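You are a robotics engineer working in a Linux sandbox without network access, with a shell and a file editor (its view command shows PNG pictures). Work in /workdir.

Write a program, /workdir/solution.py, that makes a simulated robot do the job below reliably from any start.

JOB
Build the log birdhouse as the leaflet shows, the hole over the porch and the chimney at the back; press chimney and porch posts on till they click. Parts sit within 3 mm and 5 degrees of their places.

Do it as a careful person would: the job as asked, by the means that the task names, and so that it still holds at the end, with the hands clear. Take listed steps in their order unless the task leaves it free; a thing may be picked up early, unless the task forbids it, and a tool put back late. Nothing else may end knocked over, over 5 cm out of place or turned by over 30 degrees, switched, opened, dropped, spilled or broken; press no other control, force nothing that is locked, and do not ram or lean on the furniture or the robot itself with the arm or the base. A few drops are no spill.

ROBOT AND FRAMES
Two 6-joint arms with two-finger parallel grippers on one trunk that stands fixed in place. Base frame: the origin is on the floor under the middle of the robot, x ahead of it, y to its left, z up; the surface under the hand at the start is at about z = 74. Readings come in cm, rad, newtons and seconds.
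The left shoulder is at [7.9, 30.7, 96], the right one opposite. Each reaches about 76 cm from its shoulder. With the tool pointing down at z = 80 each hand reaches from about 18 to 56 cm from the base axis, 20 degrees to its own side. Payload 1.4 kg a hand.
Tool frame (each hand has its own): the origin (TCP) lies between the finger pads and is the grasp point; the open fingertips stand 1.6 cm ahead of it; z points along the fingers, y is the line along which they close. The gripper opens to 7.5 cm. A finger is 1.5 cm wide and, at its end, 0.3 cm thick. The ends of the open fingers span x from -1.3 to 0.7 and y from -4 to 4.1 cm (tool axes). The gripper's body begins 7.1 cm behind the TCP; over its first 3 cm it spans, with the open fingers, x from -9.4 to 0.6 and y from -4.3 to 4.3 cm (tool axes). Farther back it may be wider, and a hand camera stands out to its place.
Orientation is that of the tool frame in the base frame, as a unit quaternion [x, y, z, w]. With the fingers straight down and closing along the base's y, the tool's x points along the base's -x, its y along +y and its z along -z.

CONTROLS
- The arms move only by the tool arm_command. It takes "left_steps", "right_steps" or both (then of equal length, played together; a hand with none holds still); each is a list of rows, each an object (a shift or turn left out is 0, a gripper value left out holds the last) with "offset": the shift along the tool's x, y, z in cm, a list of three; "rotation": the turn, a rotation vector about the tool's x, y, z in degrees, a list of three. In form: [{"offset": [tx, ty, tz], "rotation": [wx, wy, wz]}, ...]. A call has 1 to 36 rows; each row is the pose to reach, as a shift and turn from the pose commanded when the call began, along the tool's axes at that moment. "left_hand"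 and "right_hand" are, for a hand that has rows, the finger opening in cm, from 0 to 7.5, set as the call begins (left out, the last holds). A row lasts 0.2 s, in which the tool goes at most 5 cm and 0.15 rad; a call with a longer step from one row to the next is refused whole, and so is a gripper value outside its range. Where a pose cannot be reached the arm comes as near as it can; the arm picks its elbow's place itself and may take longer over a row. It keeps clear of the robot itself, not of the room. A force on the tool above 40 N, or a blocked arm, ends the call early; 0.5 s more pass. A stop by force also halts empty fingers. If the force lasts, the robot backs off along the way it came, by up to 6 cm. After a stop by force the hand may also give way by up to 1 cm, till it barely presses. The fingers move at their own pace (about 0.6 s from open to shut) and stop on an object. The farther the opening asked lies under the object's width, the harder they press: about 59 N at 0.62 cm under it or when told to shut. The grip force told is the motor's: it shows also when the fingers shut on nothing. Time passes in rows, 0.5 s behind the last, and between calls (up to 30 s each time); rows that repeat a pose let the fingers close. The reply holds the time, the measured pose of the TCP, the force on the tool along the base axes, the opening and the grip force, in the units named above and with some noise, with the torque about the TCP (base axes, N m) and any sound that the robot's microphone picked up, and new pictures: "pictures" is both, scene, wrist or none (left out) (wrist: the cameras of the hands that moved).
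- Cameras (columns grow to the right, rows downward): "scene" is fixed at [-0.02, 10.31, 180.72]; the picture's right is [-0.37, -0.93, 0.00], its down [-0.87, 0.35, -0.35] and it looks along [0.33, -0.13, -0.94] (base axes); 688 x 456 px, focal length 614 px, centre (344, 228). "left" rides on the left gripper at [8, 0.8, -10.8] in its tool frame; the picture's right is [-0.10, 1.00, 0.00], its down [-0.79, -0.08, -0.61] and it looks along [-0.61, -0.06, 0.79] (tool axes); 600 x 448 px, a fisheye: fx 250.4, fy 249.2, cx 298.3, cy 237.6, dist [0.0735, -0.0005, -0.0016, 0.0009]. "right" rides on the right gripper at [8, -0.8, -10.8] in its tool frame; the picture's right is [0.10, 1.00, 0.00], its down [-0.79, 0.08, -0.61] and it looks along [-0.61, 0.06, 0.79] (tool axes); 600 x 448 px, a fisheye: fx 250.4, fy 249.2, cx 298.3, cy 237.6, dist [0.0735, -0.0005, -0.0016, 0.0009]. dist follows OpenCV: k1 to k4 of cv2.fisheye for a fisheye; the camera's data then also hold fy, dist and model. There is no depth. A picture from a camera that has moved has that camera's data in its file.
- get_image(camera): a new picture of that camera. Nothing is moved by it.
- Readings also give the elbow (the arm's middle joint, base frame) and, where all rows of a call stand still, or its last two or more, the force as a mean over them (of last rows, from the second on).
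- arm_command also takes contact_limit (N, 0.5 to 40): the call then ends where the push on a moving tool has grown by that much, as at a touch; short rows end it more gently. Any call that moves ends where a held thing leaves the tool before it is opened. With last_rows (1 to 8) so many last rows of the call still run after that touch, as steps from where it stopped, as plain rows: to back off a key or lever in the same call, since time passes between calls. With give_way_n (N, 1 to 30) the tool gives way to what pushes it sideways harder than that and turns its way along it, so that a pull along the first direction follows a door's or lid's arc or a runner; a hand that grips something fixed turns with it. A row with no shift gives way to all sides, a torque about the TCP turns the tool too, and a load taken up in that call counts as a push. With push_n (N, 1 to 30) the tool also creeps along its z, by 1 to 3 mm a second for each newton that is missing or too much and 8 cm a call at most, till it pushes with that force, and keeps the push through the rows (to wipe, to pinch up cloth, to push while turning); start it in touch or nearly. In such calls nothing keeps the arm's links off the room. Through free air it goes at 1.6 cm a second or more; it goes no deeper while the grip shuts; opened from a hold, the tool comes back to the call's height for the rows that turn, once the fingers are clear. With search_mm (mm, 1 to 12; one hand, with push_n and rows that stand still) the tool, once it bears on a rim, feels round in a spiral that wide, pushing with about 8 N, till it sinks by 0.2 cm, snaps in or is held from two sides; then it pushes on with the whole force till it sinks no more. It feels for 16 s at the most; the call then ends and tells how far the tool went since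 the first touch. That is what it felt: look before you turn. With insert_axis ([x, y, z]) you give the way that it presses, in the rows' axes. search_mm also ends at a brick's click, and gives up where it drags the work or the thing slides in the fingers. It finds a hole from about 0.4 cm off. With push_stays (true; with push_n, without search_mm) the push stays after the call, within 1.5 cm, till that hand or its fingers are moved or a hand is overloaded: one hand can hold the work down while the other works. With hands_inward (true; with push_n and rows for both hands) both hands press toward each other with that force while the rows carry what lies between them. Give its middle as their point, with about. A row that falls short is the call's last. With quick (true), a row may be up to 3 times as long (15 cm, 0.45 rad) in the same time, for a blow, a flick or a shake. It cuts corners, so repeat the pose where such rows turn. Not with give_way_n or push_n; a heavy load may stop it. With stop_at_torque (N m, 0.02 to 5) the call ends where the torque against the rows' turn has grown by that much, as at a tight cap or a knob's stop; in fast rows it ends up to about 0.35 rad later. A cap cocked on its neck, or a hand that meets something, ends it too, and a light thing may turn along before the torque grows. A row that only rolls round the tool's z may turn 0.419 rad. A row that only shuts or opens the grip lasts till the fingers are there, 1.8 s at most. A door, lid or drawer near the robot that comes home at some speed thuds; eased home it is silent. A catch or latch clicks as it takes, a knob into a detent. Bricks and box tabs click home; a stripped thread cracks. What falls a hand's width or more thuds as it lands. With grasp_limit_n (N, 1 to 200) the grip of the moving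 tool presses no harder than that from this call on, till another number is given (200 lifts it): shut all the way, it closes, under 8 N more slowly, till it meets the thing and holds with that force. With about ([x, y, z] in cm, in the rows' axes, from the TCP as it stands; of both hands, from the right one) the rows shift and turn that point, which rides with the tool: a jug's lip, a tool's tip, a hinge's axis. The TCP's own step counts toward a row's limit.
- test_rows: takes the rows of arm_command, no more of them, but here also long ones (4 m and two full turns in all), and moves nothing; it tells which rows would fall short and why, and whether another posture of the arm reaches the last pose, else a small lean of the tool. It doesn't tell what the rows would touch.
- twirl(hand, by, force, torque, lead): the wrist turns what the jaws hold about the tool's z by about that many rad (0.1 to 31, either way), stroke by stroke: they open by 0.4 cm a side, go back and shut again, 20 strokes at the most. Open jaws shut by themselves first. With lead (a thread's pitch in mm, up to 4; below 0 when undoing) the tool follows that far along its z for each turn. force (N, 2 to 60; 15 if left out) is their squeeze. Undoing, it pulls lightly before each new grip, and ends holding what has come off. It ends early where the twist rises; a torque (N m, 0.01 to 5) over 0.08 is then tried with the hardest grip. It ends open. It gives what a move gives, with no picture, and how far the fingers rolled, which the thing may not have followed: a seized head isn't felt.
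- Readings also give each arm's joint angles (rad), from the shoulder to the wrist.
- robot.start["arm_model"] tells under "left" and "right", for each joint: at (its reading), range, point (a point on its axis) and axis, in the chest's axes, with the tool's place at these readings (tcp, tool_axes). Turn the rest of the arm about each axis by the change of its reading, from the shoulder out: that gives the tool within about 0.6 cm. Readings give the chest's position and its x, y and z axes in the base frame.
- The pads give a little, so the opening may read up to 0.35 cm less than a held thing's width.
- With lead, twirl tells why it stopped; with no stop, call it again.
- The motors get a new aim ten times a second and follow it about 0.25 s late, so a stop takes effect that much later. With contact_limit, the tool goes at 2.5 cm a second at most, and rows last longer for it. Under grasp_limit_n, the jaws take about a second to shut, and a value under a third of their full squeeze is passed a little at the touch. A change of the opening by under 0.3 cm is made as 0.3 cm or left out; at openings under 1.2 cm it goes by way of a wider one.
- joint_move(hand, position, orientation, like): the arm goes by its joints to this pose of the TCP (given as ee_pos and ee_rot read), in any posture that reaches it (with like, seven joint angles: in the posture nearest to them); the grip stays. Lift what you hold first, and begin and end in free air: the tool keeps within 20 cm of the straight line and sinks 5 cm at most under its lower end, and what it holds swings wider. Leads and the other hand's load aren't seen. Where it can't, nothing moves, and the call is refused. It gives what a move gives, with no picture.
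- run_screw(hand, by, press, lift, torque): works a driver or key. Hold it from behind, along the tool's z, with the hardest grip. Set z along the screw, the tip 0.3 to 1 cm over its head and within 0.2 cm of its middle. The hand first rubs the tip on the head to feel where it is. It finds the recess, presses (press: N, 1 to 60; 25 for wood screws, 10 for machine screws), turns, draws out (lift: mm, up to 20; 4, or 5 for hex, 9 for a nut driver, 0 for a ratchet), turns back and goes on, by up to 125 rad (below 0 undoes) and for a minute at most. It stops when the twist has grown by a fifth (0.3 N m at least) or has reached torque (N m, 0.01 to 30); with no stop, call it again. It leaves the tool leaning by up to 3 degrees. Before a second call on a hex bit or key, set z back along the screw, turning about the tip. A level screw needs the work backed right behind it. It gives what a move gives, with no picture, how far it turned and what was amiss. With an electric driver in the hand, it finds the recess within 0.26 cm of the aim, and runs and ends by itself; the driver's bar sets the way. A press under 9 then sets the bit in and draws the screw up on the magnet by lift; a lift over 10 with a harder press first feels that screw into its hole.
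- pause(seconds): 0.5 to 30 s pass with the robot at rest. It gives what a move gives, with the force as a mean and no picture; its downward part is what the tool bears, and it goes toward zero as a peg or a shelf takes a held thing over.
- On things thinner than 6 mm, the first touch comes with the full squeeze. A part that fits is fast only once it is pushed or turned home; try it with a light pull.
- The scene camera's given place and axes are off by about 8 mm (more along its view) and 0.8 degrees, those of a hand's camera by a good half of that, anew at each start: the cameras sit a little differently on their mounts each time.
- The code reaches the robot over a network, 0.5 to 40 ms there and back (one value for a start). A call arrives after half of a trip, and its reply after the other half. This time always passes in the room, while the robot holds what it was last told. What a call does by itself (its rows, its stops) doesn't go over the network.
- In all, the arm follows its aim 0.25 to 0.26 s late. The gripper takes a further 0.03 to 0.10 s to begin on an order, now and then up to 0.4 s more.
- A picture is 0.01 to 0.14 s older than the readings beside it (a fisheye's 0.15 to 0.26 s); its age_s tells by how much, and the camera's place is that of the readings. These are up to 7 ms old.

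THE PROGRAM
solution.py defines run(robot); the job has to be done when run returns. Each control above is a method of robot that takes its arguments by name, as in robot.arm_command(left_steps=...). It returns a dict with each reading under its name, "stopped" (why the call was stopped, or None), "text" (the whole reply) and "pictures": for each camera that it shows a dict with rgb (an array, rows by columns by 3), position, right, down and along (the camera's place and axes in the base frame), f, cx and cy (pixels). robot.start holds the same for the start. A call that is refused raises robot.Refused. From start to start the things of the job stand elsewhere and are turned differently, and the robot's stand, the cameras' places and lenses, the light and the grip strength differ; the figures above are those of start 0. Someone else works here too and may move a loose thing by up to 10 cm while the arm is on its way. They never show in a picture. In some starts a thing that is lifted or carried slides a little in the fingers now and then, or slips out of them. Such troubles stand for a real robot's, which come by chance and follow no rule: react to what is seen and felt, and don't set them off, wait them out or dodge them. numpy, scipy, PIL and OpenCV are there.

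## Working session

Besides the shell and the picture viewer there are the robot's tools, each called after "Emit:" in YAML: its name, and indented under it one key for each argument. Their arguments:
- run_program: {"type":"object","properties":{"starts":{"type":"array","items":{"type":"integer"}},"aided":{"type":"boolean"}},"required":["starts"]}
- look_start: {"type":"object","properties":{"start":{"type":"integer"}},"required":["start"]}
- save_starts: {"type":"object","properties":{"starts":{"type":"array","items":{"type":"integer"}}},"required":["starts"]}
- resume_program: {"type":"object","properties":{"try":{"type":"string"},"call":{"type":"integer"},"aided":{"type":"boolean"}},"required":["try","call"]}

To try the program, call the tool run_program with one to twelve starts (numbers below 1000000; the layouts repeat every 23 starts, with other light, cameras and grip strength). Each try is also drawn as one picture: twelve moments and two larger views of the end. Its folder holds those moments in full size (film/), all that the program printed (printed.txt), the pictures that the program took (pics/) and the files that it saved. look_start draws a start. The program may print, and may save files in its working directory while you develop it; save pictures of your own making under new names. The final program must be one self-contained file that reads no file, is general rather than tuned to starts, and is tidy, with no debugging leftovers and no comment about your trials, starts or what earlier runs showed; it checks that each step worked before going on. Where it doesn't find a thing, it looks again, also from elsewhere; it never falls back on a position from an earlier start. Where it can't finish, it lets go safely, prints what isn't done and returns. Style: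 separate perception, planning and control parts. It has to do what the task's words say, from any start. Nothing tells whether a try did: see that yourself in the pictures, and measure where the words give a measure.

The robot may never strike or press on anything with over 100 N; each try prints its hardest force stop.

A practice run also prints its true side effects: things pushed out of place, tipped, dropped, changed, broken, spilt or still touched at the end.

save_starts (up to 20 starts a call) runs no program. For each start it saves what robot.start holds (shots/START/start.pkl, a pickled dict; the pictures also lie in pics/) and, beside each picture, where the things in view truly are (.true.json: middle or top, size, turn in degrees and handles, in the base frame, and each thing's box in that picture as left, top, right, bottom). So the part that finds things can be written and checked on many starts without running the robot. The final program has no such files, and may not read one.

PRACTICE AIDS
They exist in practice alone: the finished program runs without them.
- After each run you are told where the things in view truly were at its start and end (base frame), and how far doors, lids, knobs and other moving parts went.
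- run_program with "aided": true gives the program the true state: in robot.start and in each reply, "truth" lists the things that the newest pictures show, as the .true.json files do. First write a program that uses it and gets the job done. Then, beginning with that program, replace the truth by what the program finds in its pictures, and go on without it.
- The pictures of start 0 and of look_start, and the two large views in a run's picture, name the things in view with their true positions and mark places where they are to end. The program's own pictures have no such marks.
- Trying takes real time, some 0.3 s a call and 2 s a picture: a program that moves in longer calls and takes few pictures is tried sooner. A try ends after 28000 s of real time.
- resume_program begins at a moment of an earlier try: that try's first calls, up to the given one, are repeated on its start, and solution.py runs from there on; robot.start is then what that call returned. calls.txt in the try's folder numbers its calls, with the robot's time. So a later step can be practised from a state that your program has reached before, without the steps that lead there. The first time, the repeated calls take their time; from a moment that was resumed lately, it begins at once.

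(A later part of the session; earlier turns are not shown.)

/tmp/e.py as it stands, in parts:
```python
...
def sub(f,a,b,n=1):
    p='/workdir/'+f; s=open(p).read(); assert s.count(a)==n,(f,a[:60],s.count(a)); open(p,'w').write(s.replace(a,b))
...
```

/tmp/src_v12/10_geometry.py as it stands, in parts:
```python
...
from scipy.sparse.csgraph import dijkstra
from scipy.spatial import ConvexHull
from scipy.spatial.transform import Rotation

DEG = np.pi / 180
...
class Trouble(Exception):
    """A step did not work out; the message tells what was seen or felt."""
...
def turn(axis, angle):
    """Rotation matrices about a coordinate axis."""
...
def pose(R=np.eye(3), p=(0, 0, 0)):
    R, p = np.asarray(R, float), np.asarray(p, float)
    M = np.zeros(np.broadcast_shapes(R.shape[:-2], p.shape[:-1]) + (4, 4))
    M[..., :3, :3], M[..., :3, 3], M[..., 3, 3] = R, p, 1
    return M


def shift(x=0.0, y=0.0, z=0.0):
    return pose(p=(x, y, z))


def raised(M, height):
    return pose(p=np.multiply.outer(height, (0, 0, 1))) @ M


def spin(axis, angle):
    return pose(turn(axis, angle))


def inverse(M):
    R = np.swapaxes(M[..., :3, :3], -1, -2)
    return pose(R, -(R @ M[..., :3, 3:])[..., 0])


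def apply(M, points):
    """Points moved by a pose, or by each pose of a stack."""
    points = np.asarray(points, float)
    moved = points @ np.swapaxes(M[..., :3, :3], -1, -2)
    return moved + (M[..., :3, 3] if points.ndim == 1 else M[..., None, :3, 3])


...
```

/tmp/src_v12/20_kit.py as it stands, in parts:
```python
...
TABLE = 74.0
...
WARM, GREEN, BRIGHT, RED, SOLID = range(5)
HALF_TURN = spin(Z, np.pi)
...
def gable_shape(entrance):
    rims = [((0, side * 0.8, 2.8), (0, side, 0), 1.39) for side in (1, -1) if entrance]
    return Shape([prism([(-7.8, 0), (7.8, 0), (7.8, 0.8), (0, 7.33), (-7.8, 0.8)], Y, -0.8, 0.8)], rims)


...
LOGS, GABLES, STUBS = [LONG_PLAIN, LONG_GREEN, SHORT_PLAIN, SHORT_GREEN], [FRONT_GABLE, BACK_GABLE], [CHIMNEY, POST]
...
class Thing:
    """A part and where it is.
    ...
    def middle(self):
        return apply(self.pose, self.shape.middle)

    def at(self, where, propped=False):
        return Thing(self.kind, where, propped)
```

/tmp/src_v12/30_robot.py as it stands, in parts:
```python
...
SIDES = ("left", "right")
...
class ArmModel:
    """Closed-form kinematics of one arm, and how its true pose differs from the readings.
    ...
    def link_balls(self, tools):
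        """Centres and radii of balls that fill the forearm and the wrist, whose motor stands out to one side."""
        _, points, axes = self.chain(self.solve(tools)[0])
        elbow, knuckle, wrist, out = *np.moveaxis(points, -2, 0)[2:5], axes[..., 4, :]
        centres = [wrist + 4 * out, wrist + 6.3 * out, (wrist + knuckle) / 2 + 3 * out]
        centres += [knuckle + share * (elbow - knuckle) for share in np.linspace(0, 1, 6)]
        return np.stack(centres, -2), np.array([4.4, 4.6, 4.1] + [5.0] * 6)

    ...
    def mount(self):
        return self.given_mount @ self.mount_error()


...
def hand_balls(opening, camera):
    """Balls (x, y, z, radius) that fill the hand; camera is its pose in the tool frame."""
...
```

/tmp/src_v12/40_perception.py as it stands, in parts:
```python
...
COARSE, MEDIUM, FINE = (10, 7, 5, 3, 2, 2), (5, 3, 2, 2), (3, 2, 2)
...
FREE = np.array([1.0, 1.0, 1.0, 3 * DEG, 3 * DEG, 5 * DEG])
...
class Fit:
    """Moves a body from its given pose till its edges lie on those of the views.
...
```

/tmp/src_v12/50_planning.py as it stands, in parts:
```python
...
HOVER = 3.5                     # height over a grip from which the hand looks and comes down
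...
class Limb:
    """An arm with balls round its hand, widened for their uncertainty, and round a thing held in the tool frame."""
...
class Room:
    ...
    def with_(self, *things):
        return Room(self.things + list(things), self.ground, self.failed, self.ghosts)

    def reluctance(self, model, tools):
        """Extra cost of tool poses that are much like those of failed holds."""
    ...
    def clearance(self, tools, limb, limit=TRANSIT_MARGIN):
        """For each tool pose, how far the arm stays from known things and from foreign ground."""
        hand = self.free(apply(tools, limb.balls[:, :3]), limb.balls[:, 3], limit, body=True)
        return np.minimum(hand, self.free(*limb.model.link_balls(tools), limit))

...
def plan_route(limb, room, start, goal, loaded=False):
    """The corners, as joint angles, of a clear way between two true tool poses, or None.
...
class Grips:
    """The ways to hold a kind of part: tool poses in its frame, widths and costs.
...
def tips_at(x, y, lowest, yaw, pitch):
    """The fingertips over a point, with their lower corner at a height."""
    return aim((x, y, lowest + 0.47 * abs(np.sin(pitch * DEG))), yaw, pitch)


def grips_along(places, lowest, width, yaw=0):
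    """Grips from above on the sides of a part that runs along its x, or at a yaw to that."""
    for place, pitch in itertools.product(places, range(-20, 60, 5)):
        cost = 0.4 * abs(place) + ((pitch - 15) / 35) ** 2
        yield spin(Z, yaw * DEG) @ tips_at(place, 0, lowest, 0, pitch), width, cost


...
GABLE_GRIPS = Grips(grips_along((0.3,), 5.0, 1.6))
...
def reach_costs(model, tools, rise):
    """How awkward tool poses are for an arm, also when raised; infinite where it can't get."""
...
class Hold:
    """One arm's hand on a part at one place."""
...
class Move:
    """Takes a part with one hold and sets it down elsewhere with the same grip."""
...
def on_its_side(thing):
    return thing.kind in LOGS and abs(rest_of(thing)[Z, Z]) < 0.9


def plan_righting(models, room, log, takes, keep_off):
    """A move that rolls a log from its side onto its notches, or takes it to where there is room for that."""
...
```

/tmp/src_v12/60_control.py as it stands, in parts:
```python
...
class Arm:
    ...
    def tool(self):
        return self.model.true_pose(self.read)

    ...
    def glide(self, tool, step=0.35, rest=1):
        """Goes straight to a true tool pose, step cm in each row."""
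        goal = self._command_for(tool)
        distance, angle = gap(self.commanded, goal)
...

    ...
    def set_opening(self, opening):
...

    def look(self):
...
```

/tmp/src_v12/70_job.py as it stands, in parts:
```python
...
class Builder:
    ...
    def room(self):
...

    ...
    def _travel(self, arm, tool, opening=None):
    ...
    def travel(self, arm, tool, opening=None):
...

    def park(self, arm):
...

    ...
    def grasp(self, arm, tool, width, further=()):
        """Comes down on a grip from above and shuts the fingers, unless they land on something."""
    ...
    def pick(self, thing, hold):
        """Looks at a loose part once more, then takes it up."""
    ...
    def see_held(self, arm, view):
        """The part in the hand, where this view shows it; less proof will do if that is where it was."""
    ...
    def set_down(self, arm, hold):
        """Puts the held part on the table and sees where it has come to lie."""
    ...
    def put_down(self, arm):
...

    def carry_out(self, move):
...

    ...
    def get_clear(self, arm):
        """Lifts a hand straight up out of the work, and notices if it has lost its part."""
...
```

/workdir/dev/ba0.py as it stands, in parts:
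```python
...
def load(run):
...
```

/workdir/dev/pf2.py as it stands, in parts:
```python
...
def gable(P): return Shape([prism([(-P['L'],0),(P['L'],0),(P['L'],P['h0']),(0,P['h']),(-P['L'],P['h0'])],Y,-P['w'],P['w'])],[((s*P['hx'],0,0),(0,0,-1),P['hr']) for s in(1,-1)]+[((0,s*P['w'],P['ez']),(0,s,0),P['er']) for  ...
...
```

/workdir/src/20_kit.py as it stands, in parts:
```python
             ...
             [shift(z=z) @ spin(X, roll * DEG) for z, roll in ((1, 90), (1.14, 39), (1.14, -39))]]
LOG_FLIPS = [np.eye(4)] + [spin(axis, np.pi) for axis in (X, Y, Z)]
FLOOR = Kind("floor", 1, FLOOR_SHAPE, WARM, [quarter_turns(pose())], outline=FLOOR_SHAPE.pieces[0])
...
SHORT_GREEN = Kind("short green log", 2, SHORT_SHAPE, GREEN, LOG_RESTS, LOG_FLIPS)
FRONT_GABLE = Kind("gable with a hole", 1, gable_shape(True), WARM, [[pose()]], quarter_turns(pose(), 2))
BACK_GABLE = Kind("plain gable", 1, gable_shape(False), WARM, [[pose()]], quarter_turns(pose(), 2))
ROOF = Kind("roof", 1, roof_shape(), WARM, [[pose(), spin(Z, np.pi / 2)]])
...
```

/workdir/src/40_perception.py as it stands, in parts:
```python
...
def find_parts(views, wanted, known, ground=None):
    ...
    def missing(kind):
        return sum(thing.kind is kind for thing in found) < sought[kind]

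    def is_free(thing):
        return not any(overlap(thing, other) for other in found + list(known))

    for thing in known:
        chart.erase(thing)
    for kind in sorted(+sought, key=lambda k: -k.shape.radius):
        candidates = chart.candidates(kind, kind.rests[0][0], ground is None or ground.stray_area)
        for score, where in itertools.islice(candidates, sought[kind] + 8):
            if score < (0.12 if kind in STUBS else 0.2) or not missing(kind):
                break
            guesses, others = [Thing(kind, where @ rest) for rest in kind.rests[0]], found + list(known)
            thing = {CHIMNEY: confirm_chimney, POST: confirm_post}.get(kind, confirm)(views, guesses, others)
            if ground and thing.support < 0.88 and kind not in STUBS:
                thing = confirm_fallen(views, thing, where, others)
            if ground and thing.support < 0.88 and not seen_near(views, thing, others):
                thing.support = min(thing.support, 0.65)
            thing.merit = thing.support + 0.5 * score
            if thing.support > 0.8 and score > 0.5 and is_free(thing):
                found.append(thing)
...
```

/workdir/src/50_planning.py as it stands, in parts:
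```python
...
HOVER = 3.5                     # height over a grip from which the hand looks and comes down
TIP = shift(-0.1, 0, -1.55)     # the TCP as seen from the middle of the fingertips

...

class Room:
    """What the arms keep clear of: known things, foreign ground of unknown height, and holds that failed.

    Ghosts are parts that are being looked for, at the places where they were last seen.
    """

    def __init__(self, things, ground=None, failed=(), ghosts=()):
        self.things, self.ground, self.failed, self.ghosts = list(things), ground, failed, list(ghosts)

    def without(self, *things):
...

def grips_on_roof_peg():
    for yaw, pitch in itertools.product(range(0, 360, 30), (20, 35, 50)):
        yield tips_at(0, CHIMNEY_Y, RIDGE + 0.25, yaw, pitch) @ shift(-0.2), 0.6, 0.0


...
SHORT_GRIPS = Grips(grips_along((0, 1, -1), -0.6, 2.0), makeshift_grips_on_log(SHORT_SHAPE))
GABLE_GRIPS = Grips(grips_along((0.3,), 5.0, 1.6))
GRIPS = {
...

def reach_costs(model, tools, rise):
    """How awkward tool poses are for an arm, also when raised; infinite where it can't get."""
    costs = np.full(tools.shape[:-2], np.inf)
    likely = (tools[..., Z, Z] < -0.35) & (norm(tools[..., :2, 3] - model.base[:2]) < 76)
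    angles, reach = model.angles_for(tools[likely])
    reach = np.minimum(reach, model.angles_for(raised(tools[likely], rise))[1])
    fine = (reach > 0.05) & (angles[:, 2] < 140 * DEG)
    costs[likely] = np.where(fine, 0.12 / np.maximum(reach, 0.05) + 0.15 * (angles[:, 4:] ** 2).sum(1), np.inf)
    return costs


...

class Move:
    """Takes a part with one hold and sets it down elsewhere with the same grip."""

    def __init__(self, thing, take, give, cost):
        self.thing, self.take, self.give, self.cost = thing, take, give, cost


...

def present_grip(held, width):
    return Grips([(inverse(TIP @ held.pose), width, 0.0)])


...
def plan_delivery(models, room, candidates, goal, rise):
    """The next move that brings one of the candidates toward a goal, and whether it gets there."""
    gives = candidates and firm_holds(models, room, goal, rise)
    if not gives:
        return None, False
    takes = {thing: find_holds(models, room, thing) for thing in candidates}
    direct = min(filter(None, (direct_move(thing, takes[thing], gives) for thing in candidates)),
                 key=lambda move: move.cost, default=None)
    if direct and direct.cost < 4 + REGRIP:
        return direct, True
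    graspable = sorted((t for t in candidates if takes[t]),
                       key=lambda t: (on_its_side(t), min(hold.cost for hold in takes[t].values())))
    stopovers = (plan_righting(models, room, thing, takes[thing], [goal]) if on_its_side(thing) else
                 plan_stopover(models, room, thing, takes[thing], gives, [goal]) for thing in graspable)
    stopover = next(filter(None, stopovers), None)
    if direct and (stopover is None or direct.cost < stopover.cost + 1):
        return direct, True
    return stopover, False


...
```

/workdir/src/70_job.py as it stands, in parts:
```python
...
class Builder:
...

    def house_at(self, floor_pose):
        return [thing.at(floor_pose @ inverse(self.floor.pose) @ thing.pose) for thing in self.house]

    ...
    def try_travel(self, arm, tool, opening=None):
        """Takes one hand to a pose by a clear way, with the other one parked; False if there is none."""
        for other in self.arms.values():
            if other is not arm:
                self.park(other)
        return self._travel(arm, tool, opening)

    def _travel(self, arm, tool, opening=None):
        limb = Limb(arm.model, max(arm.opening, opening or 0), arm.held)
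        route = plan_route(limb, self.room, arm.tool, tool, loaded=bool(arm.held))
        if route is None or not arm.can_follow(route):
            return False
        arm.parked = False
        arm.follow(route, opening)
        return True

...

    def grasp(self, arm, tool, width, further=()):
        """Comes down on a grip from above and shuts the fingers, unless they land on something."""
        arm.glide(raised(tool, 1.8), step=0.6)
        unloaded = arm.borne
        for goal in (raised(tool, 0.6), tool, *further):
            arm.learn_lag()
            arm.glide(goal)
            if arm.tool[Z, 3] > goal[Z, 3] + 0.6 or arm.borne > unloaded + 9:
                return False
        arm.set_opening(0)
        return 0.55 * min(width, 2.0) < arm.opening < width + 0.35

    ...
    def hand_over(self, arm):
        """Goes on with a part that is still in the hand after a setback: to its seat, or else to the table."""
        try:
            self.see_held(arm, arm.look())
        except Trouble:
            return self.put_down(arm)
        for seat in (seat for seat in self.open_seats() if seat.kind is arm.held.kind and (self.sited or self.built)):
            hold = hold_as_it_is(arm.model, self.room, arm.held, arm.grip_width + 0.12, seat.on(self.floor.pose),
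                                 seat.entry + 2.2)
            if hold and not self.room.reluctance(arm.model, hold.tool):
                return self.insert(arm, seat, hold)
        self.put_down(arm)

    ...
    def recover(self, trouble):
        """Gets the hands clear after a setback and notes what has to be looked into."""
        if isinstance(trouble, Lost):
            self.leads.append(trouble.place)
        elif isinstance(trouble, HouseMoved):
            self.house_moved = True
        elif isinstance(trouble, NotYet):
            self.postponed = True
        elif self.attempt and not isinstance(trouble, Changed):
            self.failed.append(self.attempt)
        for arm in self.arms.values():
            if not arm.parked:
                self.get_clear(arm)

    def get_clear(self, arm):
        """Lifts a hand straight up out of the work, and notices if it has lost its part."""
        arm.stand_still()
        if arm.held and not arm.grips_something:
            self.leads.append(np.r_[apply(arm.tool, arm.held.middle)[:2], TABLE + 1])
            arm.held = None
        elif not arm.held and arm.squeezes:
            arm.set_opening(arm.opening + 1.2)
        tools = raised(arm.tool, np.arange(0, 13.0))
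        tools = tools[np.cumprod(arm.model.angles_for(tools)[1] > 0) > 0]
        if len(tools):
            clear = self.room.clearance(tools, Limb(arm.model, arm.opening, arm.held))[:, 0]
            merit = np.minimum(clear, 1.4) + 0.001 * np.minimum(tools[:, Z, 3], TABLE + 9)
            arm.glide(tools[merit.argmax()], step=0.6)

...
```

View /tmp/m1.png

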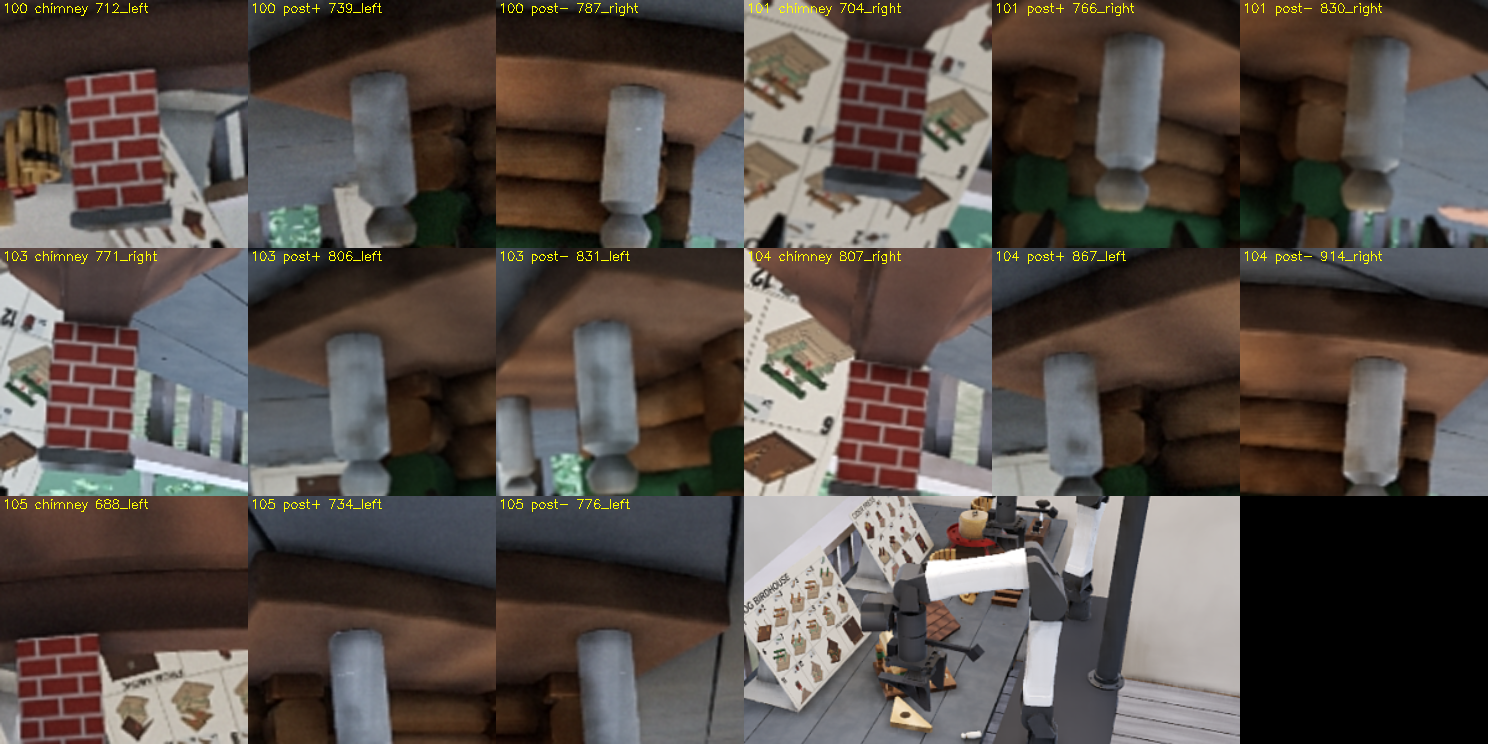

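```bash
cd /workdir && sed -n '/    def set_down/,/Bringing the floor/p' src/70_job.py; sed -n '/^class Shape/,$p' src/10_geometry.py; sed -n 132,199p src/30_robot.py; sed -n 1,9p src/30_robot.py; sed -n '/^def turned_about_middle/,/^def lock_on_floor/p' src/40_perception.py; sed -n 305,312p src/50_planning.py
```

```text
    def set_down(self, arm, hold):
        """Puts the held part on the table and sees where it has come to lie."""
        self.attempt = hold
        self.travel(arm, raised(hold.tool, HOVER))
        view = arm.look()
        self.check_surroundings(view)
        tool = hold.tool
        if arm.held.kind in LOGS + GABLES and hold.width > 1.5:
            with contextlib.suppress(Trouble):
                tool = hold.thing.pose @ inverse(self.see_held(arm, view).pose) @ view.tool
        arm.glide(raised(tool, 1.0), step=0.6)
        arm.learn_lag()
        arm.glide(raised(tool, -0.05))
        arm.set_opening(hold.opening)
        arm.held = None
        arm.glide(raised(tool, HOVER), step=0.8)
        fit = sight_part(arm.look(), hold.thing.at(level(hold.thing)), self.room.things)
        if fit.support < 0.6:
            raise Lost(f"the {hold.thing.kind.name} did not stay where it was put", hold.thing.middle)
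        self.loose.append(hold.thing.at(level(hold.thing.at(fit.pose))))

    def put_down(self, arm):
        hold = plan_put_down(arm.model, self.room, arm.held, arm.grip_width + 0.12, arm.tool)
        if hold is None:
            raise Trouble(f"there is no place to put down the {arm.held.kind.name}")
        self.set_down(arm, hold)

    def carry_out(self, move):
        self.set_down(self.pick(move.thing, move.take), move.give)

    # ---- Bringing the floor within reach --------------------------------------
class Shape:
    """A solid made of convex pieces, with points sampled along its edges.

    Rims are the round edges of holes, as (centre, normal, radius); creases are
    inner edges, as (end, end, normal, normal). Clarity tells from a point and its
    direction how well an edge shows in pictures, from 0 to 1. A point's tangent
    is as long as the stretch of edge that it stands for.
    """

    def __init__(self, pieces, rims=(), creases=(), step=0.3, clarity=lambda point, along: 1.0):
        self.pieces = [np.array(p, float) for p in pieces]
        faces = [self._faces(p) for p in self.pieces]
        most = max(map(len, faces))
        self.faces = np.array([np.vstack([f] + [f[:1]] * (most - len(f))) for f in faces])
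        self.boxes = np.array([(p.min(0), p.max(0)) for p in self.pieces])
        self.low, self.high = self.boxes[:, 0].min(0), self.boxes[:, 1].max(0)
        self.middle = (self.low + self.high) / 2
        self.corners = np.vstack(self.pieces)
        self.radius = norm(self.corners - self.middle).max()
        rows = [row for k, f in enumerate(faces) for row in self._edge_samples(k, f, step)]
        rows += [row for rim in rims for row in self._rim_samples(*rim)]
        for first, last, a, b in np.array(creases, float):
            points, tangent = self._line_samples(first, last, step)
            rows += [(point, tangent, a, b) for point in points]
        clarities = np.array([clarity(row[0], unit(row[1])) for row in rows])
        self.points, self.tangents, self.left, self.right = np.swapaxes(np.array(rows)[clarities > 0], 0, 1)
        self.clarity = clarities[clarities > 0]
        bend = (self.left * self.right).sum(1)
        self.sharp = (bend > 0.9999) | (bend < np.cos(55 * DEG))

    @staticmethod
    def _faces(corners):
        faces = []
        for face in ConvexHull(corners).equations:
            if all(np.abs(face - other).max() > 1e-3 for other in faces):
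                faces.append(face)
        return np.array(faces)

    @staticmethod
    def _line_samples(first, last, step):
        count = int(norm(last - first) / step + 0.5)
        tangent = (last - first) / max(count, 1)
        return first + np.outer(np.arange(count) + 0.5, tangent), tangent

    def _edge_samples(self, k, faces, step):
        corners, others = self.pieces[k], np.delete(self.faces, k, axis=0)
        touching = np.abs(corners @ faces[:, :3].T + faces[:, 3]) < 1e-3
        for i, j in itertools.combinations(range(len(faces)), 2):
            ends = corners[touching[:, i] & touching[:, j]]
            if len(ends) < 2:
                continue
            a, b = faces[i, :3], faces[j, :3]
            along = ends @ np.cross(a, b)
            points, tangent = self._line_samples(ends[along.argmin()], ends[along.argmax()], step)
            for u, v in ((a, b), (b, a)):
                beyond = points + 0.02 * unit(v - u * (u @ v)) - 0.004 * u
                outside = (others[..., :3] @ beyond.T + others[..., 3:]).max(1) > 0
                points = points[outside.all(0)]
            for point in points:
                yield point, tangent, a, b

    @staticmethod
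    def _rim_samples(centre, normal, radius):
        normal = np.array(normal, float)
        a = unit(np.cross(normal, (0.3, 0.5, 0.7)))
        step = 2 * np.pi / max(14, int(20 * radius))
        for angle in np.arange(step / 2, 2 * np.pi, step):
            out = a * np.cos(angle) + np.cross(normal, a) * np.sin(angle)
            yield centre + radius * out, radius * step * np.cross(normal, out), normal, normal

    def distance(self, points, limit):
        """Lower bound of the distance to points given in the shape's frame, up to a limit for each."""
        result, columns = np.zeros(len(points)) + limit, np.ascontiguousarray(points.T)
        close = np.flatnonzero(self._beyond((self.low, self.high), columns).max(0) < result)
        columns = columns[:, close]
        for faces, box in zip(self.faces, self.boxes) if len(close) else ():
            beyond = self._beyond(box, columns)
            inside = np.flatnonzero(beyond.max(0) < result[close])
            near, to_box = close[inside], norm(np.maximum(beyond[:, inside], 0).T)
            to_faces = (faces[:, :3] @ columns[:, inside] + faces[:, 3:]).max(0)
            result[near] = np.minimum(result[near], np.where(to_box > 0, np.maximum(to_faces, to_box), to_faces))
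        return result

    @staticmethod
    def _beyond(box, columns):
        return np.maximum(box[0][:, None] - columns, columns - box[1][:, None])

    def hides(self, eye, points, grow, short):
        """Which points the shape hides from the eye, all in the shape's frame."""
        length = norm(points - eye)
        rays = unit(points - eye) + 1e-9
        a, b = (self.low - grow - eye) / rays, (self.high + grow - eye) / rays
        enter, leave = np.minimum(a, b).max(1), np.maximum(a, b).min(1)
        near = np.flatnonzero((enter < leave) & (enter < length) & (leave > 0))
        hidden = np.zeros(len(points), bool)
        if len(near):
            slope = self.faces[..., :3] @ rays[near].T
            reach = (grow - self.faces[..., :3] @ eye - self.faces[..., 3])[..., None] / slope
            enter = np.where(slope < 0, reach, 0).max(1)
            leave = np.where(slope > 0, reach, np.inf).min(1)
            hidden[near] = (enter < np.minimum(leave, length[near] - short)).any(0)
        return hidden


# Finger outlines as (x, distance outward from the pad, z) in the tool frame.
FINGER_BACK = np.array([(0.57, 0.24, 1.6), (0.585, 0.755, -1.31), (0.61, 2.27, -5.0), (0.62, 2.35, -7.1)])
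FINGER_SLANT = np.array([(-0.37, 0.0, 1.6), (-2.32, 0.035, -0.6), (-6.38, 0.35, -5.0), (-8.3, 0.5, -7.1)])
FINGER_END = np.array([(0.57, 0.0, 1.41), (0.57, 0.24, 1.41)])
PALM = block(-9.4, 0.7, -4.4, 4.4, -10.1, -6.3)


def finger_section(z):
    """Near x, far x and thickness of a finger at a depth z."""
    def along(outline, column):
        return np.interp(-z, -outline[:, Z], outline[:, column])
    return along(FINGER_BACK, X), along(FINGER_SLANT, X), along(FINGER_BACK, Y)


def on_fingers(points, opening):
    """Points of one finger, put on both."""
    points = np.array(points, float) + (0, opening / 2, 0)
    return points, points * (1, -1, 1)


def hand_pieces(opening):
    """Convex pieces of the hand as its own camera sees it."""
    pieces = [PALM, turned([(3.4, -18), (3.4, -10)], (-4.4, 0))]
    for depths in zip(FINGER_BACK[:-1, Z], FINGER_BACK[1:, Z]):
        sections = [(z, *finger_section(z)) for z in depths]
        corners = [(x, out, z) for z, near, far, thick in sections for x in (near, far) for out in (0, thick)]
        pieces += on_fingers(corners, opening)
    return pieces


def finger_edges(opening):
    """Sample points and directions of the finger edges that stand out against the room."""
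    lines = [(*FINGER_BACK[0:2], 8), (*FINGER_BACK[1:3], 12), (*FINGER_SLANT[0:2], 6), (*FINGER_END, 2),
             (FINGER_SLANT[1], FINGER_SLANT[1:3].mean(0), 7)]
    points = np.vstack([a + np.outer((np.arange(n) + 0.7) / (n + 0.4), b - a) for a, b, n in lines])
    tangents = np.vstack([np.tile((b - a) / (2 * n), (n, 1)) for a, b, n in lines])
    return np.vstack(on_fingers(points, opening)), np.vstack(on_fingers(tangents, 0))


def finger_balls():
    """Balls (x, distance outward from the pad, z, radius) that fill one finger."""
    balls, z = [], 1.48
    while z > -6.5:
        near, far, thick = finger_section(z)
        radius, step = thick / 2, max(0.4, 0.6 * thick)
        count = int((near - far) / step) + 1
        balls += [(x, radius, z, radius) for x in np.linspace(near - radius, far + radius, count)]
        z -= step
    return np.array(balls)


FINGER_BALLS = finger_balls()
PALM_BALLS = np.array(
    [(x, y, -7.6, 1.0) for x in np.linspace(-8.5, -0.3, 8) for y in np.linspace(-3.5, 3.5, 7)]
    + [(-9.1, y, -6.6, 0.5) for y in np.linspace(-4.1, 4.1, 9)]
    + [(x, y, -6.9, 0.5) for x in (-7.6, -2.5, 0.3) for y in (-4.1, 4.1)]
    + [(x, y, -9.6, 1.8) for x in np.linspace(-7.8, -1.0, 4) for y in (-2.7, 0, 2.7)]
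    + [(-4.4, 0, z, radius) for z, radius in ((-12.5, 4.0), (-15, 4.2), (-17.5, 4.5))])


def hand_balls(opening, camera):
    """Balls (x, y, z, radius) that fill the hand; camera is its pose in the tool frame."""
    fingers = [np.c_[centres, FINGER_BALLS[:, 3]] for centres in on_fingers(FINGER_BALLS[:, :3], opening)]
    bracket = [(x, camera[Y, 3], -11.5, 1.1) for x in (1.5, 3, 4.5, 6)]
    housing = [(*apply(camera, (0, 0, depth)), 1.9) for depth in (-0.8, -2.2)]
    return np.vstack(fingers + [PALM_BALLS, bracket, housing])


# =============================================================================
# The robot: kinematics, its errors, and the hand's outline
# =============================================================================

SIDES = ("left", "right")
POINTING_DOWN = np.diag([-1.0, 1.0, -1.0])
WIDEST = 7.5


def turned_about_middle(thing, angle):
    """The thing, turned about the vertical where it lies."""
    return thing.at(pose(p=thing.middle) @ spin(Z, angle) @ pose(p=-thing.middle) @ thing.pose)


def end_on(eye, thing):
    """Whether a chimney or post shows one of its ends to an eye, rather than its side."""
    return abs(unit(eye - thing.middle) @ thing.pose[:3, Z]) > 0.55


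def complements(eye, other, chimney):
    """Whether an eye sees a chimney from another side than the other one, and one of them sees an end of it."""
    apart = unit(eye - chimney.middle) @ unit(other - chimney.middle) < 0.8
    return apart and (end_on(other, chimney) or end_on(eye + (0, 0, 4), chimney))


def sight_part(view, thing, others):
    """Fits a loose part in a close view.

    A log may also have rolled over; a post may have turned, or lie the other way round, which shows on its side.
    """
    def fit(guess):
        return fit_part([view], guess, others, NEARBY * (2, 2, 0.8, 1, 1, 4), COARSE)

    if thing.kind is CHIMNEY:
        return BrickMatch([view], thing, others)
    best = fit(thing)
    if thing.kind in LOGS:
        flat = level(thing) @ inverse(rest_of(thing))
        rests = sorted((min(rest @ thing.kind.symmetries, key=lambda r: gap(flat @ r, thing.pose)[1])
                        for rest in itertools.chain(*LOG_RESTS)), key=lambda r: gap(flat @ r, thing.pose)[1])
        for rest, aside in itertools.product(rests, (0.0, 0.8, -0.8)):
            other = fit(thing.at(flat @ shift(y=aside) @ rest)) if best.support < 0.8 else best
            best = other if other.support > best.support + 0.04 else best
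    if thing.kind is not POST or thing.pose[Z, Z] > 0.7:
        return best
    for angle in np.array([18, -18, 35, -35]) * DEG if best.support < 0.7 else ():
        best = max(best, fit(turned_about_middle(thing, angle)), key=lambda f: f.support)
    if end_on(view.eye, thing.at(best.pose)):
        return best
    return max(best, fit(turned_about_middle(thing.at(best.pose), np.pi)), key=lambda f: f.support)


def sight_held(view, held):
    """Fits the part in the hand; unless it is plainly where it was, also as if it had slid."""
    pads, body = view.tool @ shift(z=0.8), [held.at(view.tool @ held.pose)]
    best = Fit([view], body, (), IN_HAND, MEDIUM, pads, restarts=24, enough=0.88)
    if best.support < 0.76:
        slid = Fit([view], body, (), SLID, (20, 14) + COARSE, pads, restarts=60)
        slid = Fit([view], [held.at(slid.pose)], (), IN_HAND, MEDIUM, pads, restarts=24, enough=0.88)
        best = slid if slid.support > best.support + 0.03 + 7 / (best.count + 1) else best
    if held.kind is CHIMNEY:
        fits = [Fit([view], [held.at(start)], (), SLID * (0.6, 1.4, 0.8, 2, 0.8, 3), (4,) + FINE, pads, restarts=12,
                    enough=0.7, finder=Mortar) for start in (best.pose, body[0].pose)]
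        return max((fit for fit in fits if fit.support > 0.55), key=lambda fit: fit.support, default=best)
    return best


def sight_house(view, house, others):
    return Fit([view], house, others, NEARBY * (2, 2, 0.6, 0.6, 0.6, 1.5), (20, 14) + COARSE, restarts=24)


def among_neighbours(view, thing, house, loose):
    """The pose of a thing that a view shows, corrected for how far off the view shows the things right beside it."""
    near = house * touching(thing, house, 2.5) + [t for t in loose if t.kind not in STUBS and touching(thing, [t], 2.5)]
    if near:
        fit = sight_house(view, near, [t for t in house + loose if t not in near] + [thing])
        corrected = near[0].pose @ inverse(fit.pose) @ thing.pose
        if fit.support > 0.6 and fit.count > 60 and gap(corrected, thing.pose)[0] < 2:
            return corrected
    return thing.pose


def sight_closely(view, thing, others):
    """The pose of one part of a body that has been fitted as a whole; its parts have a little play."""
    fit = Fit([view], [thing], others, PLAY, FINE, frame=pose(p=thing.middle))
    return fit.pose if fit.support > 0.5 else thing.pose


def misfit(thing, goal):
    """How far a thing's farthest end is from where it should be, sideways and upward."""
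    half = (thing.shape.high - thing.shape.low) / 2
    reach = half * (half == half.max())
    ends = thing.shape.middle + np.array([reach, -reach]) * 0.7
    offsets = apply(thing.pose, ends) - apply(goal, ends)
    return norm(offsets[:, :2]).max(), offsets[:, Z].max()


def lock_on_floor(view, near, turns):
        ground = room.ground
        places = itertools.product(np.arange(22, 70, 2.0), np.arange(-46, 51, 2.0), [TABLE])
        yaws = np.arange(0, np.pi if thing.kind in LOGS + GABLES else 2 * np.pi, 22.5 * DEG)
        flats = pose(turn(Z, yaws)[:, None], np.array(list(places))).reshape(-1, 4, 4)
        points = apply(flats, footprint(thing.at(rest)))
        field = np.minimum(ground.field([*room.without(thing).things, *room.ghosts, *keep_off]), ground.foreign)
        free = ground.lookup(np.minimum(field, ground.inside + (0 if thing.kind is POST else 1)), points).min(1)
        chosen = np.flatnonzero(free > 1.3)
```

```bash
cd /workdir && sed -n 105,140p src/40_perception.py; cat > /tmp/t.py <<'EOF'
from lib import *
start=pickle.load(open('/workdir/shots/98/start.pkl','rb'))
for s in SIDES:
    m=ArmModel(start,s); print(s,m.base,m.links,m.wrist,np.degrees(m.lowest),np.degrees(m.highest))
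print(len(hand_balls(3.0,m.mount())))
EOF
./py /tmp/t.py; grep -n "pick .*gable" runs/04[036]_*/log.txt | head -14 | cut -c1-150; ls dev
```

```text
        return np.dstack([(colour * self.COLOUR_STEPS).round().astype(np.uint8) for colour in colours])

    def hidden(self, points, things, own=None):
        """Which points lie behind any of the things."""
        hidden = np.zeros(len(points), bool)
        for thing in things:
            into, rest = inverse(thing.pose), np.flatnonzero(~hidden)
            grow, short = (-0.01, 0.05) if thing is own else (0.04, 0.3)
            hidden[rest] = thing.shape.hides(apply(into, self.eye), apply(into, points[rest]), grow, short)
        return hidden


class Edges:
    """Model edge points of one rigid body that a view should show, and where it shows them."""

    def __init__(self, view, points, tangents, clarity=1.0):
        self.view, self.points, self.tangents, self.clarity = view, points, tangents, clarity

    @classmethod
    def of(cls, view, body, others):
        """The edges of a body, which is a list of things; the first one gives the frame."""
        points, tangents, clarity = [], [], []
        for thing in body:
            shape = thing.shape
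            toward = unit(apply(inverse(thing.pose), view.eye) - shape.points)
            facing = np.sort([(toward * shape.left).sum(1), (toward * shape.right).sum(1)], axis=0)
            keep = np.flatnonzero((facing[1] > 0) & ((facing[0] <= 0) | shape.sharp & (facing[0] > 0.25)))
            keep = keep[view.shows(apply(thing.pose, shape.points[keep]))]
            keep = keep[norm(apply(thing.pose, shape.points[keep]) - view.eye) > 8]
            keep = keep[~view.hidden(apply(thing.pose, shape.points[keep]), list(body) + list(others), thing)]
            local = inverse(body[0].pose) @ thing.pose
            points.append(apply(local, shape.points[keep]))
            tangents.append(shape.tangents[keep] @ local[:3, :3].T)
            clarity.append(shape.clarity[keep])
        return cls(view, np.vstack(points), np.vstack(tangents), np.concatenate(clarity))

left [ 6.   30.   95.98] [ 2.   26.4  25.22  7.4 ] [ -4.4   -0.01 -16.63] [-173.    -28.    -11.75  -11.75  -88.   -117.99] [148.   178.   161.25 164.25  88.   118.01]
right [  6.   -30.    95.98] [ 2.   26.4  25.23  7.4 ] [ -4.4   -0.01 -16.63] [-148.    -27.98  -11.73  -11.75  -88.   -118.  ] [173.   178.02 161.27 164.25  88.   118.  ]
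268
runs/040_start70/log.txt:609:[512 796s]  pick plain gable left [53.3 35.9] up 1.0 pitch 35 w1.6/3.3 c0.1
runs/040_start70/log.txt:688:[573 867s]  pick gable with a hole left [41.3 31.3] up 1.0 pitch 30 w1.6/3.3 c0.2
runs/040_start71/log.txt:632:[541 801s]  pick plain gable left [43.2 25.9] up 1.0 pitch 45 w1.6/3.3 c0.2
runs/040_start71/log.txt:665:[567 833s]  pick gable with a hole left [37.8 19.9] up 1.0 pitch 35 w1.6/3.3 c0.2
runs/040_start72/log.txt:726:[623 941s]  pick plain gable left [55.2 24. ] up 1.0 pitch 55 w1.6/3.3 c0.2
runs/040_start72/log.txt:763:[650 977s]  pick gable with a hole right [31.4 19.6] up 1.0 pitch -20 w1.6/3.3 c1.3
runs/040_start73/log.txt:590:[486 734s]  pick plain gable left [59.4 33.9] up 1.0 pitch 35 w1.6/3.3 c0.1
runs/040_start73/log.txt:622:[512 764s]  pick gable with a hole left [40.8 36.1] up 1.0 pitch 25 w1.6/3.3 c0.1
runs/040_start74/log.txt:601:[507 738s]  pick plain gable left [63.5 27.7] up 1.0 pitch 40 w1.6/3.3 c0.1
runs/040_start74/log.txt:638:[536 771s]  pick gable with a hole left [44.2 25.6] up 1.0 pitch 30 w1.6/3.3 c0.2
runs/040_start75/log.txt:571:[476 733s]  pick plain gable left [51.3 47.7] up 1.0 pitch 20 w1.6/3.3 c0.2
runs/040_start75/log.txt:609:[503 770s]  pick gable with a hole left [45.7 41.2] up 1.0 pitch 20 w1.6/3.3 c0.1
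runs/043_start76/log.txt:668:[558 854s]  pick plain gable left [52.4 31.3] up 1.0 pitch 35 w1.6/3.3 c0.1
runs/043_start76/log.txt:701:[582 882s]  pick gable with a hole left [34.8 31.3] up 1.0 pitch 30 w1.6/3.3 c0.3
__pycache__
ba0.py
cal.py
calall.sh
chk.py
closeup_solution.py
crop.py
drops.py
dry.py
ends.py
ex.py
exp.py
finals.py
fingerfit.py
hooks.py
kfit.py
kfit2.py
kin.py
lib.py
mod0.py
mont.py
nudge.py
peek.py
pf.py
pf2.py
replay.py
routes.py
stop.py
survey_solution.py
vis0.py
```

```bash
cd /workdir && cat dev/drops.py; cat > /tmp/p.py <<'EOF'
from e import *
sub(G, "from scipy.spatial import ConvexHull\n", "from scipy.spatial import ConvexHull\nfrom scipy.spatial.distance import cdist\n")
# kit
sub(K, '''LOG_FLIPS = [np.eye(4)]''', '''LYING_FLAT = shift(0, -3.6, 0.8) @ spin(X, -np.pi / 2)      # a gable that has fallen over
GABLE_RESTS = [[pose()], [LYING_FLAT], [HALF_TURN @ LYING_FLAT]]
LOG_FLIPS = [np.eye(4)]''')
sub(K, 'gable_shape(True), WARM, [[pose()]],', 'gable_shape(True), WARM, GABLE_RESTS,')
sub(K, 'gable_shape(False), WARM, [[pose()]],', 'gable_shape(False), WARM, GABLE_RESTS,')
# perception
sub(P, '''    for kind in sorted(+sought, key=lambda k: -k.shape.radius):
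        candidates = chart.candidates(kind, kind.rests[0][0], ground is None or ground.stray_area)
''', '''    for kind, rests in [(kind, rests) for kind in sorted(+sought, key=lambda k: -k.shape.radius)
                        for rests in (kind.rests[::-1] if ground and kind in GABLES else kind.rests[:1])]:
        candidates = chart.candidates(kind, rests[0], ground is None or ground.stray_area)
''')
sub(P, "guesses, others = [Thing(kind, where @ rest) for rest in kind.rests[0]], found + list(known)",
       "guesses, others = [Thing(kind, where @ rest) for rest in rests], found + list(known)")
sub(P, '''def sight_house(view, house, others):''', '''def sight_offered(view, part):
    """Fits the part that the other hand holds up."""
    return Fit([view], [part], (), FREE, (20, 14) + COARSE, pose(p=part.middle), restarts=36)


def sight_house(view, house, others):''')
# planning
sub(L, '''class Room:
''', '''class StandingArm:
    """A limb at one tool pose, as an obstacle for the other arm. It serves as its own shape."""

    def __init__(self, limb, tool):
        centres, radii = limb.model.link_balls(tool)
        self.centres, self.radii = np.vstack([apply(tool, limb.balls[:, :3]), centres]), np.r_[limb.balls[:, 3], radii]
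        self.corners = np.vstack([self.centres - self.radii[:, None], self.centres + self.radii[:, None]])
        self.shape, self.pose = self, pose()

    def distance(self, points, limit):
        return np.minimum((cdist(points, self.centres) - self.radii).min(1), limit)


class Room:
''')
sub(L, '''def grips_on_roof_peg():''', '''def grips_on_flat_gable():
    """By a lower corner, with the fingers' straight or slanted edges about upright and toward the middle."""
    for end, width in itertools.product((1, -1), (3.0, 4.2)):
        inward = np.array([-end * np.cos(20 * DEG), np.sin(20 * DEG)])
        x, y = (end * 8.755, LYING_FLAT[Y, 3]) + (width / 2 / np.tan(20 * DEG) - 0.45) * inward
        for turned_round, upright in ((180, 0), (0, 41)):
            for tilt in (0, 12, -12):
                tips = tips_at(x, y, 0.3, np.arctan2(*inward[::-1]) / DEG + turned_round, upright + tilt)
                yield inverse(LYING_FLAT) @ tips, width + 0.3, abs(tilt) / 12


def grips_on_roof_peg():''')
sub(L, "GABLE_GRIPS = Grips(grips_along((0.3,), 5.0, 1.6))", "GABLE_GRIPS = Grips(grips_along((0.3,), 5.0, 1.6), grips_on_flat_gable())")
sub(L, '''def reach_costs(model, tools, rise):
    """How awkward tool poses are for an arm, also when raised; infinite where it can't get."""
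    costs = np.full(tools.shape[:-2], np.inf)
    likely = (tools[..., Z, Z] < -0.35) &''', '''def reach_costs(model, tools, rise, downward=0.35):
    """How awkward tool poses are for an arm, also when raised; infinite where it can't get."""
    costs = np.full(tools.shape[:-2], np.inf)
    likely = (tools[..., Z, Z] < -downward) &''')
sub(L, "np.pi if thing.kind in LOGS + GABLES else 2 * np.pi", "np.pi if thing.kind in LOGS else 2 * np.pi")
sub(L, '''class Move:
    """Takes a part with one hold and sets it down elsewhere with the same grip."""
''', '''class Move:
    """Takes a part with one hold and sets it down elsewhere with the same grip, unless it has no give."""
''')
sub(L, '''def present_grip(held, width):''', '''def lies_flat(thing):
    return thing.kind in GABLES and abs(thing.pose[Z, Y]) > 0.7


def held_by_corner(held):
    return held is not None and held.kind in GABLES and abs(held.pose[Y, Y]) < 0.7


def plan_lifting(gable, takes):
    """A move that takes up a flat gable, for the other hand to take it over."""
    moves = (Move(gable, take, None, take.cost + GABLE_GRIPS.costs[index]) for (_, index), take in takes.items())
    return min(moves, key=lambda move: move.cost)


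def plan_change_of_hands(room, giver, taker, held, width):
    """The giver's pose that holds a gable about upright in the air, and the taker's hold on it there; or None."""
    places = np.array(list(itertools.product(range(30, 52, 4), range(-20, 21, 5), TABLE + np.array([9, 13, 17]))))
    yaws, tilts, rolls = np.array(list(itertools.product(range(0, 360, 15), (-20, 0, 20), (-20, 0, 20)))).T * DEG
    poses = pose((turn(Z, yaws) @ turn(X, tilts) @ turn(Y, rolls))[:, None], places).reshape(-1, 4, 4)
    offers = poses @ inverse(held.pose) @ shift(z=np.array([0, -DRAW_BACK]))[:, None]
    costs = reach_costs(giver, offers, 0.0, downward=-0.2).max(0)
    poses, offers, costs = poses[np.isfinite(costs)], offers[:, np.isfinite(costs)], costs[np.isfinite(costs)]
    grips = (held.kind.symmetries[:, None] @ GABLE_GRIPS.tools[GABLE_GRIPS.firm][4:14:3]).reshape(-1, 4, 4)
    takes = poses[:, None] @ shift(z=np.array([0, HOVER]))[:, None, None] @ grips
    costs = costs[:, None] + reach_costs(taker, takes, 0.0).max(0) + room.reluctance(taker, takes[0])
    for index, grip in np.argwhere(np.isfinite(costs))[np.argsort(costs[np.isfinite(costs)])][:6000:10]:
        offering, taking = Limb(giver, width + 1.5), Limb(taker, 4.0)
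        if (room.clearance(offers[:, index], Limb(giver, width + 1.5, held), 3.0).min() > 2.5
                and room.clearance(takes[:, index, grip], taking, 3.0).min() > 2.5
                and all(Room([StandingArm(offering, offer)]).clearance(takes[:, index, grip], taking).min() > 1.2
                        for offer in offers[:, index])):
            return offers[0, index], Hold(taker, held.at(poses[index]), takes[0, index, grip], 1.6, 4.0, 0.0)
    return None


def present_grip(held, width):''')
sub(L, '''TIP = shift(''', '''DRAW_BACK = 4.5                 # how far a hand draws back from a part that the other one has taken over
TIP = shift(''')
sub(L, '''    stopovers = (plan_righting(models, room, thing, takes[thing], [goal]) if on_its_side(thing) else
''', '''    stopovers = (plan_righting(models, room, thing, takes[thing], [goal]) if on_its_side(thing) else
                 plan_lifting(thing, takes[thing]) if lies_flat(thing) else
''')
# job
sub(J, '''    def house_at(self, floor_pose):''', '''    def other(self, arm):
        return next(other for other in self.arms.values() if other is not arm)

    def room_for(self, arm):
        """The room that an arm moves in; the other arm is part of it unless it is parked."""
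        other = self.other(arm)
        standing = [] if other.parked else [StandingArm(Limb(other.model, other.opening, other.held), other.tool)]
        return self.room.with_(*standing)

    def house_at(self, floor_pose):''')
sub(J, '''        for other in self.arms.values():
            if other is not arm:
                self.park(other)
        return''', '''        self.park(self.other(arm))
        return''')
sub(J, "route = plan_route(limb, self.room, arm.tool, tool, loaded=bool(arm.held))", "route = plan_route(limb, self.room_for(arm), arm.tool, tool, loaded=bool(arm.held))")
sub(J, '''    def grasp(self, arm, tool, width, further=()):
        """Comes down on a grip from above and shuts the fingers, unless they land on something."""
        arm.glide(raised(tool, 1.8), step=0.6)
        unloaded = arm.borne
        for goal in (raised(tool, 0.6), tool, *further):
''', '''    def grasp(self, arm, tool, width, further=(), up=(0, 0, 1)):
        """Comes down on a grip from above and shuts the fingers, unless they land on something."""
        high, low = pose(p=np.outer((1.8, 0.6), up)) @ tool
        arm.glide(high, step=0.6)
        unloaded = arm.borne
        for goal in (low, tool, *further):
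''')
sub(J, '''    def carry_out(self, move):
        self.set_down(self.pick(move.thing, move.take), move.give)
''', '''    def carry_out(self, move):
        arm = self.pick(move.thing, move.take)
        if move.give:
            self.set_down(arm, move.give)

    def change_hands(self, giver):
        """Holds up a gable that is gripped by a corner, and takes it from above with the other hand."""
        taker, name = self.other(giver), giver.held.kind.name
        plan = plan_change_of_hands(self.room, giver.model, taker.model, giver.held, giver.grip_width)
        if plan is None:
            raise Trouble(f"there is no room to pass the {name} to the other hand")
        offer, hold = plan
        self.travel(giver, offer)
        self.attempt, gable = hold, giver.held.at(giver.tool @ giver.held.pose)
        if not self._travel(taker, gable.pose @ shift(z=HOVER) @ hold.grip, hold.opening):
            raise Trouble(f"the {taker.side} hand has no clear way to the other one")
        fit = sight_offered(taker.look(), gable)
        if fit.support < 0.5:
            raise Trouble(f"the {name} is not seen in the other hand")
        taker.glide(fit.pose @ shift(z=HOVER) @ hold.grip)
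        if not self.grasp(taker, fit.pose @ hold.grip, hold.width, up=fit.pose[:3, Z]):
            raise Trouble(f"the {name} is not caught by the {taker.side} hand")
        giver.set_opening(giver.grip_width + 1.5)
        taker.held, taker.grip_width, giver.held = gable.at(inverse(hold.grip)), taker.opening, None
        giver.glide(giver.tool @ shift(z=-DRAW_BACK), step=0.6)
        self.park(giver)
''')
sub(J, '''        """Goes on with a part that is still in the hand after a setback: to its seat, or else to the table."""
        try:
            self.see_held(arm, arm.look())
        except Trouble:
            return self.put_down(arm)
''', '''        """Goes on with a part that is still in the hand: to the other hand, to its seat, or else to the table."""
        try:
            self.see_held(arm, arm.look())
        except Trouble:
            return self.put_down(arm)
        if held_by_corner(arm.held):
            return self.change_hands(arm)
''')
sub(J, '''        for arm in self.arms.values():
            if not arm.parked:
                self.get_clear(arm)
''', '''        for arm in sorted(self.arms.values(), key=lambda arm: -arm.tool[Z, 3]):
            if not arm.parked:
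                self.get_clear(arm)
''')
sub(J, "clear = self.room.clearance(tools, Limb(arm.model, arm.opening, arm.held))[:, 0]", "clear = self.room_for(arm).clearance(tools, Limb(arm.model, arm.opening, arm.held))[:, 0]")
sub(L, "return held is not None and held.kind in GABLES and", "return held.kind in GABLES and")
EOF
cd /tmp && python3 p.py && cd /workdir && sed -n '/^def pose/,/^def unit/p' src/10_geometry.py | head -50
```

```text
DROP = 0.3
def pose(R=np.eye(3), p=(0, 0, 0)):
    R, p = np.asarray(R, float), np.asarray(p, float)
    M = np.zeros(np.broadcast_shapes(R.shape[:-2], p.shape[:-1]) + (4, 4))
    M[..., :3, :3], M[..., :3, 3], M[..., 3, 3] = R, p, 1
    return M


def shift(x=0.0, y=0.0, z=0.0):
    return pose(p=(x, y, z))


def raised(M, height):
    return pose(p=np.multiply.outer(height, (0, 0, 1))) @ M


def spin(axis, angle):
    return pose(turn(axis, angle))


def inverse(M):
    R = np.swapaxes(M[..., :3, :3], -1, -2)
    return pose(R, -(R @ M[..., :3, 3:])[..., 0])


def apply(M, points):
    """Points moved by a pose, or by each pose of a stack."""
    points = np.asarray(points, float)
    moved = points @ np.swapaxes(M[..., :3, :3], -1, -2)
    return moved + (M[..., :3, 3] if points.ndim == 1 else M[..., None, :3, 3])


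def from_twist(d):
    return pose(Rotation.from_rotvec(d[..., 3:]).as_matrix(), d[..., :3])


def to_twist(M):
    return np.concatenate([M[..., :3, 3], Rotation.from_matrix(M[..., :3, :3]).as_rotvec()], -1)


def adjoint(M):
    """Carries a small twist from the frame M into M's parent frame."""
    R = M[:3, :3]
    return np.block([[R, np.cross(M[:3, 3], R.T).T], [np.zeros((3, 3)), R]])


def gap(A, B):
    """Distance and angle between two poses."""
    d = to_twist(inverse(A) @ B)
    return norm(d[..., :3]), norm(d[..., 3:])
```

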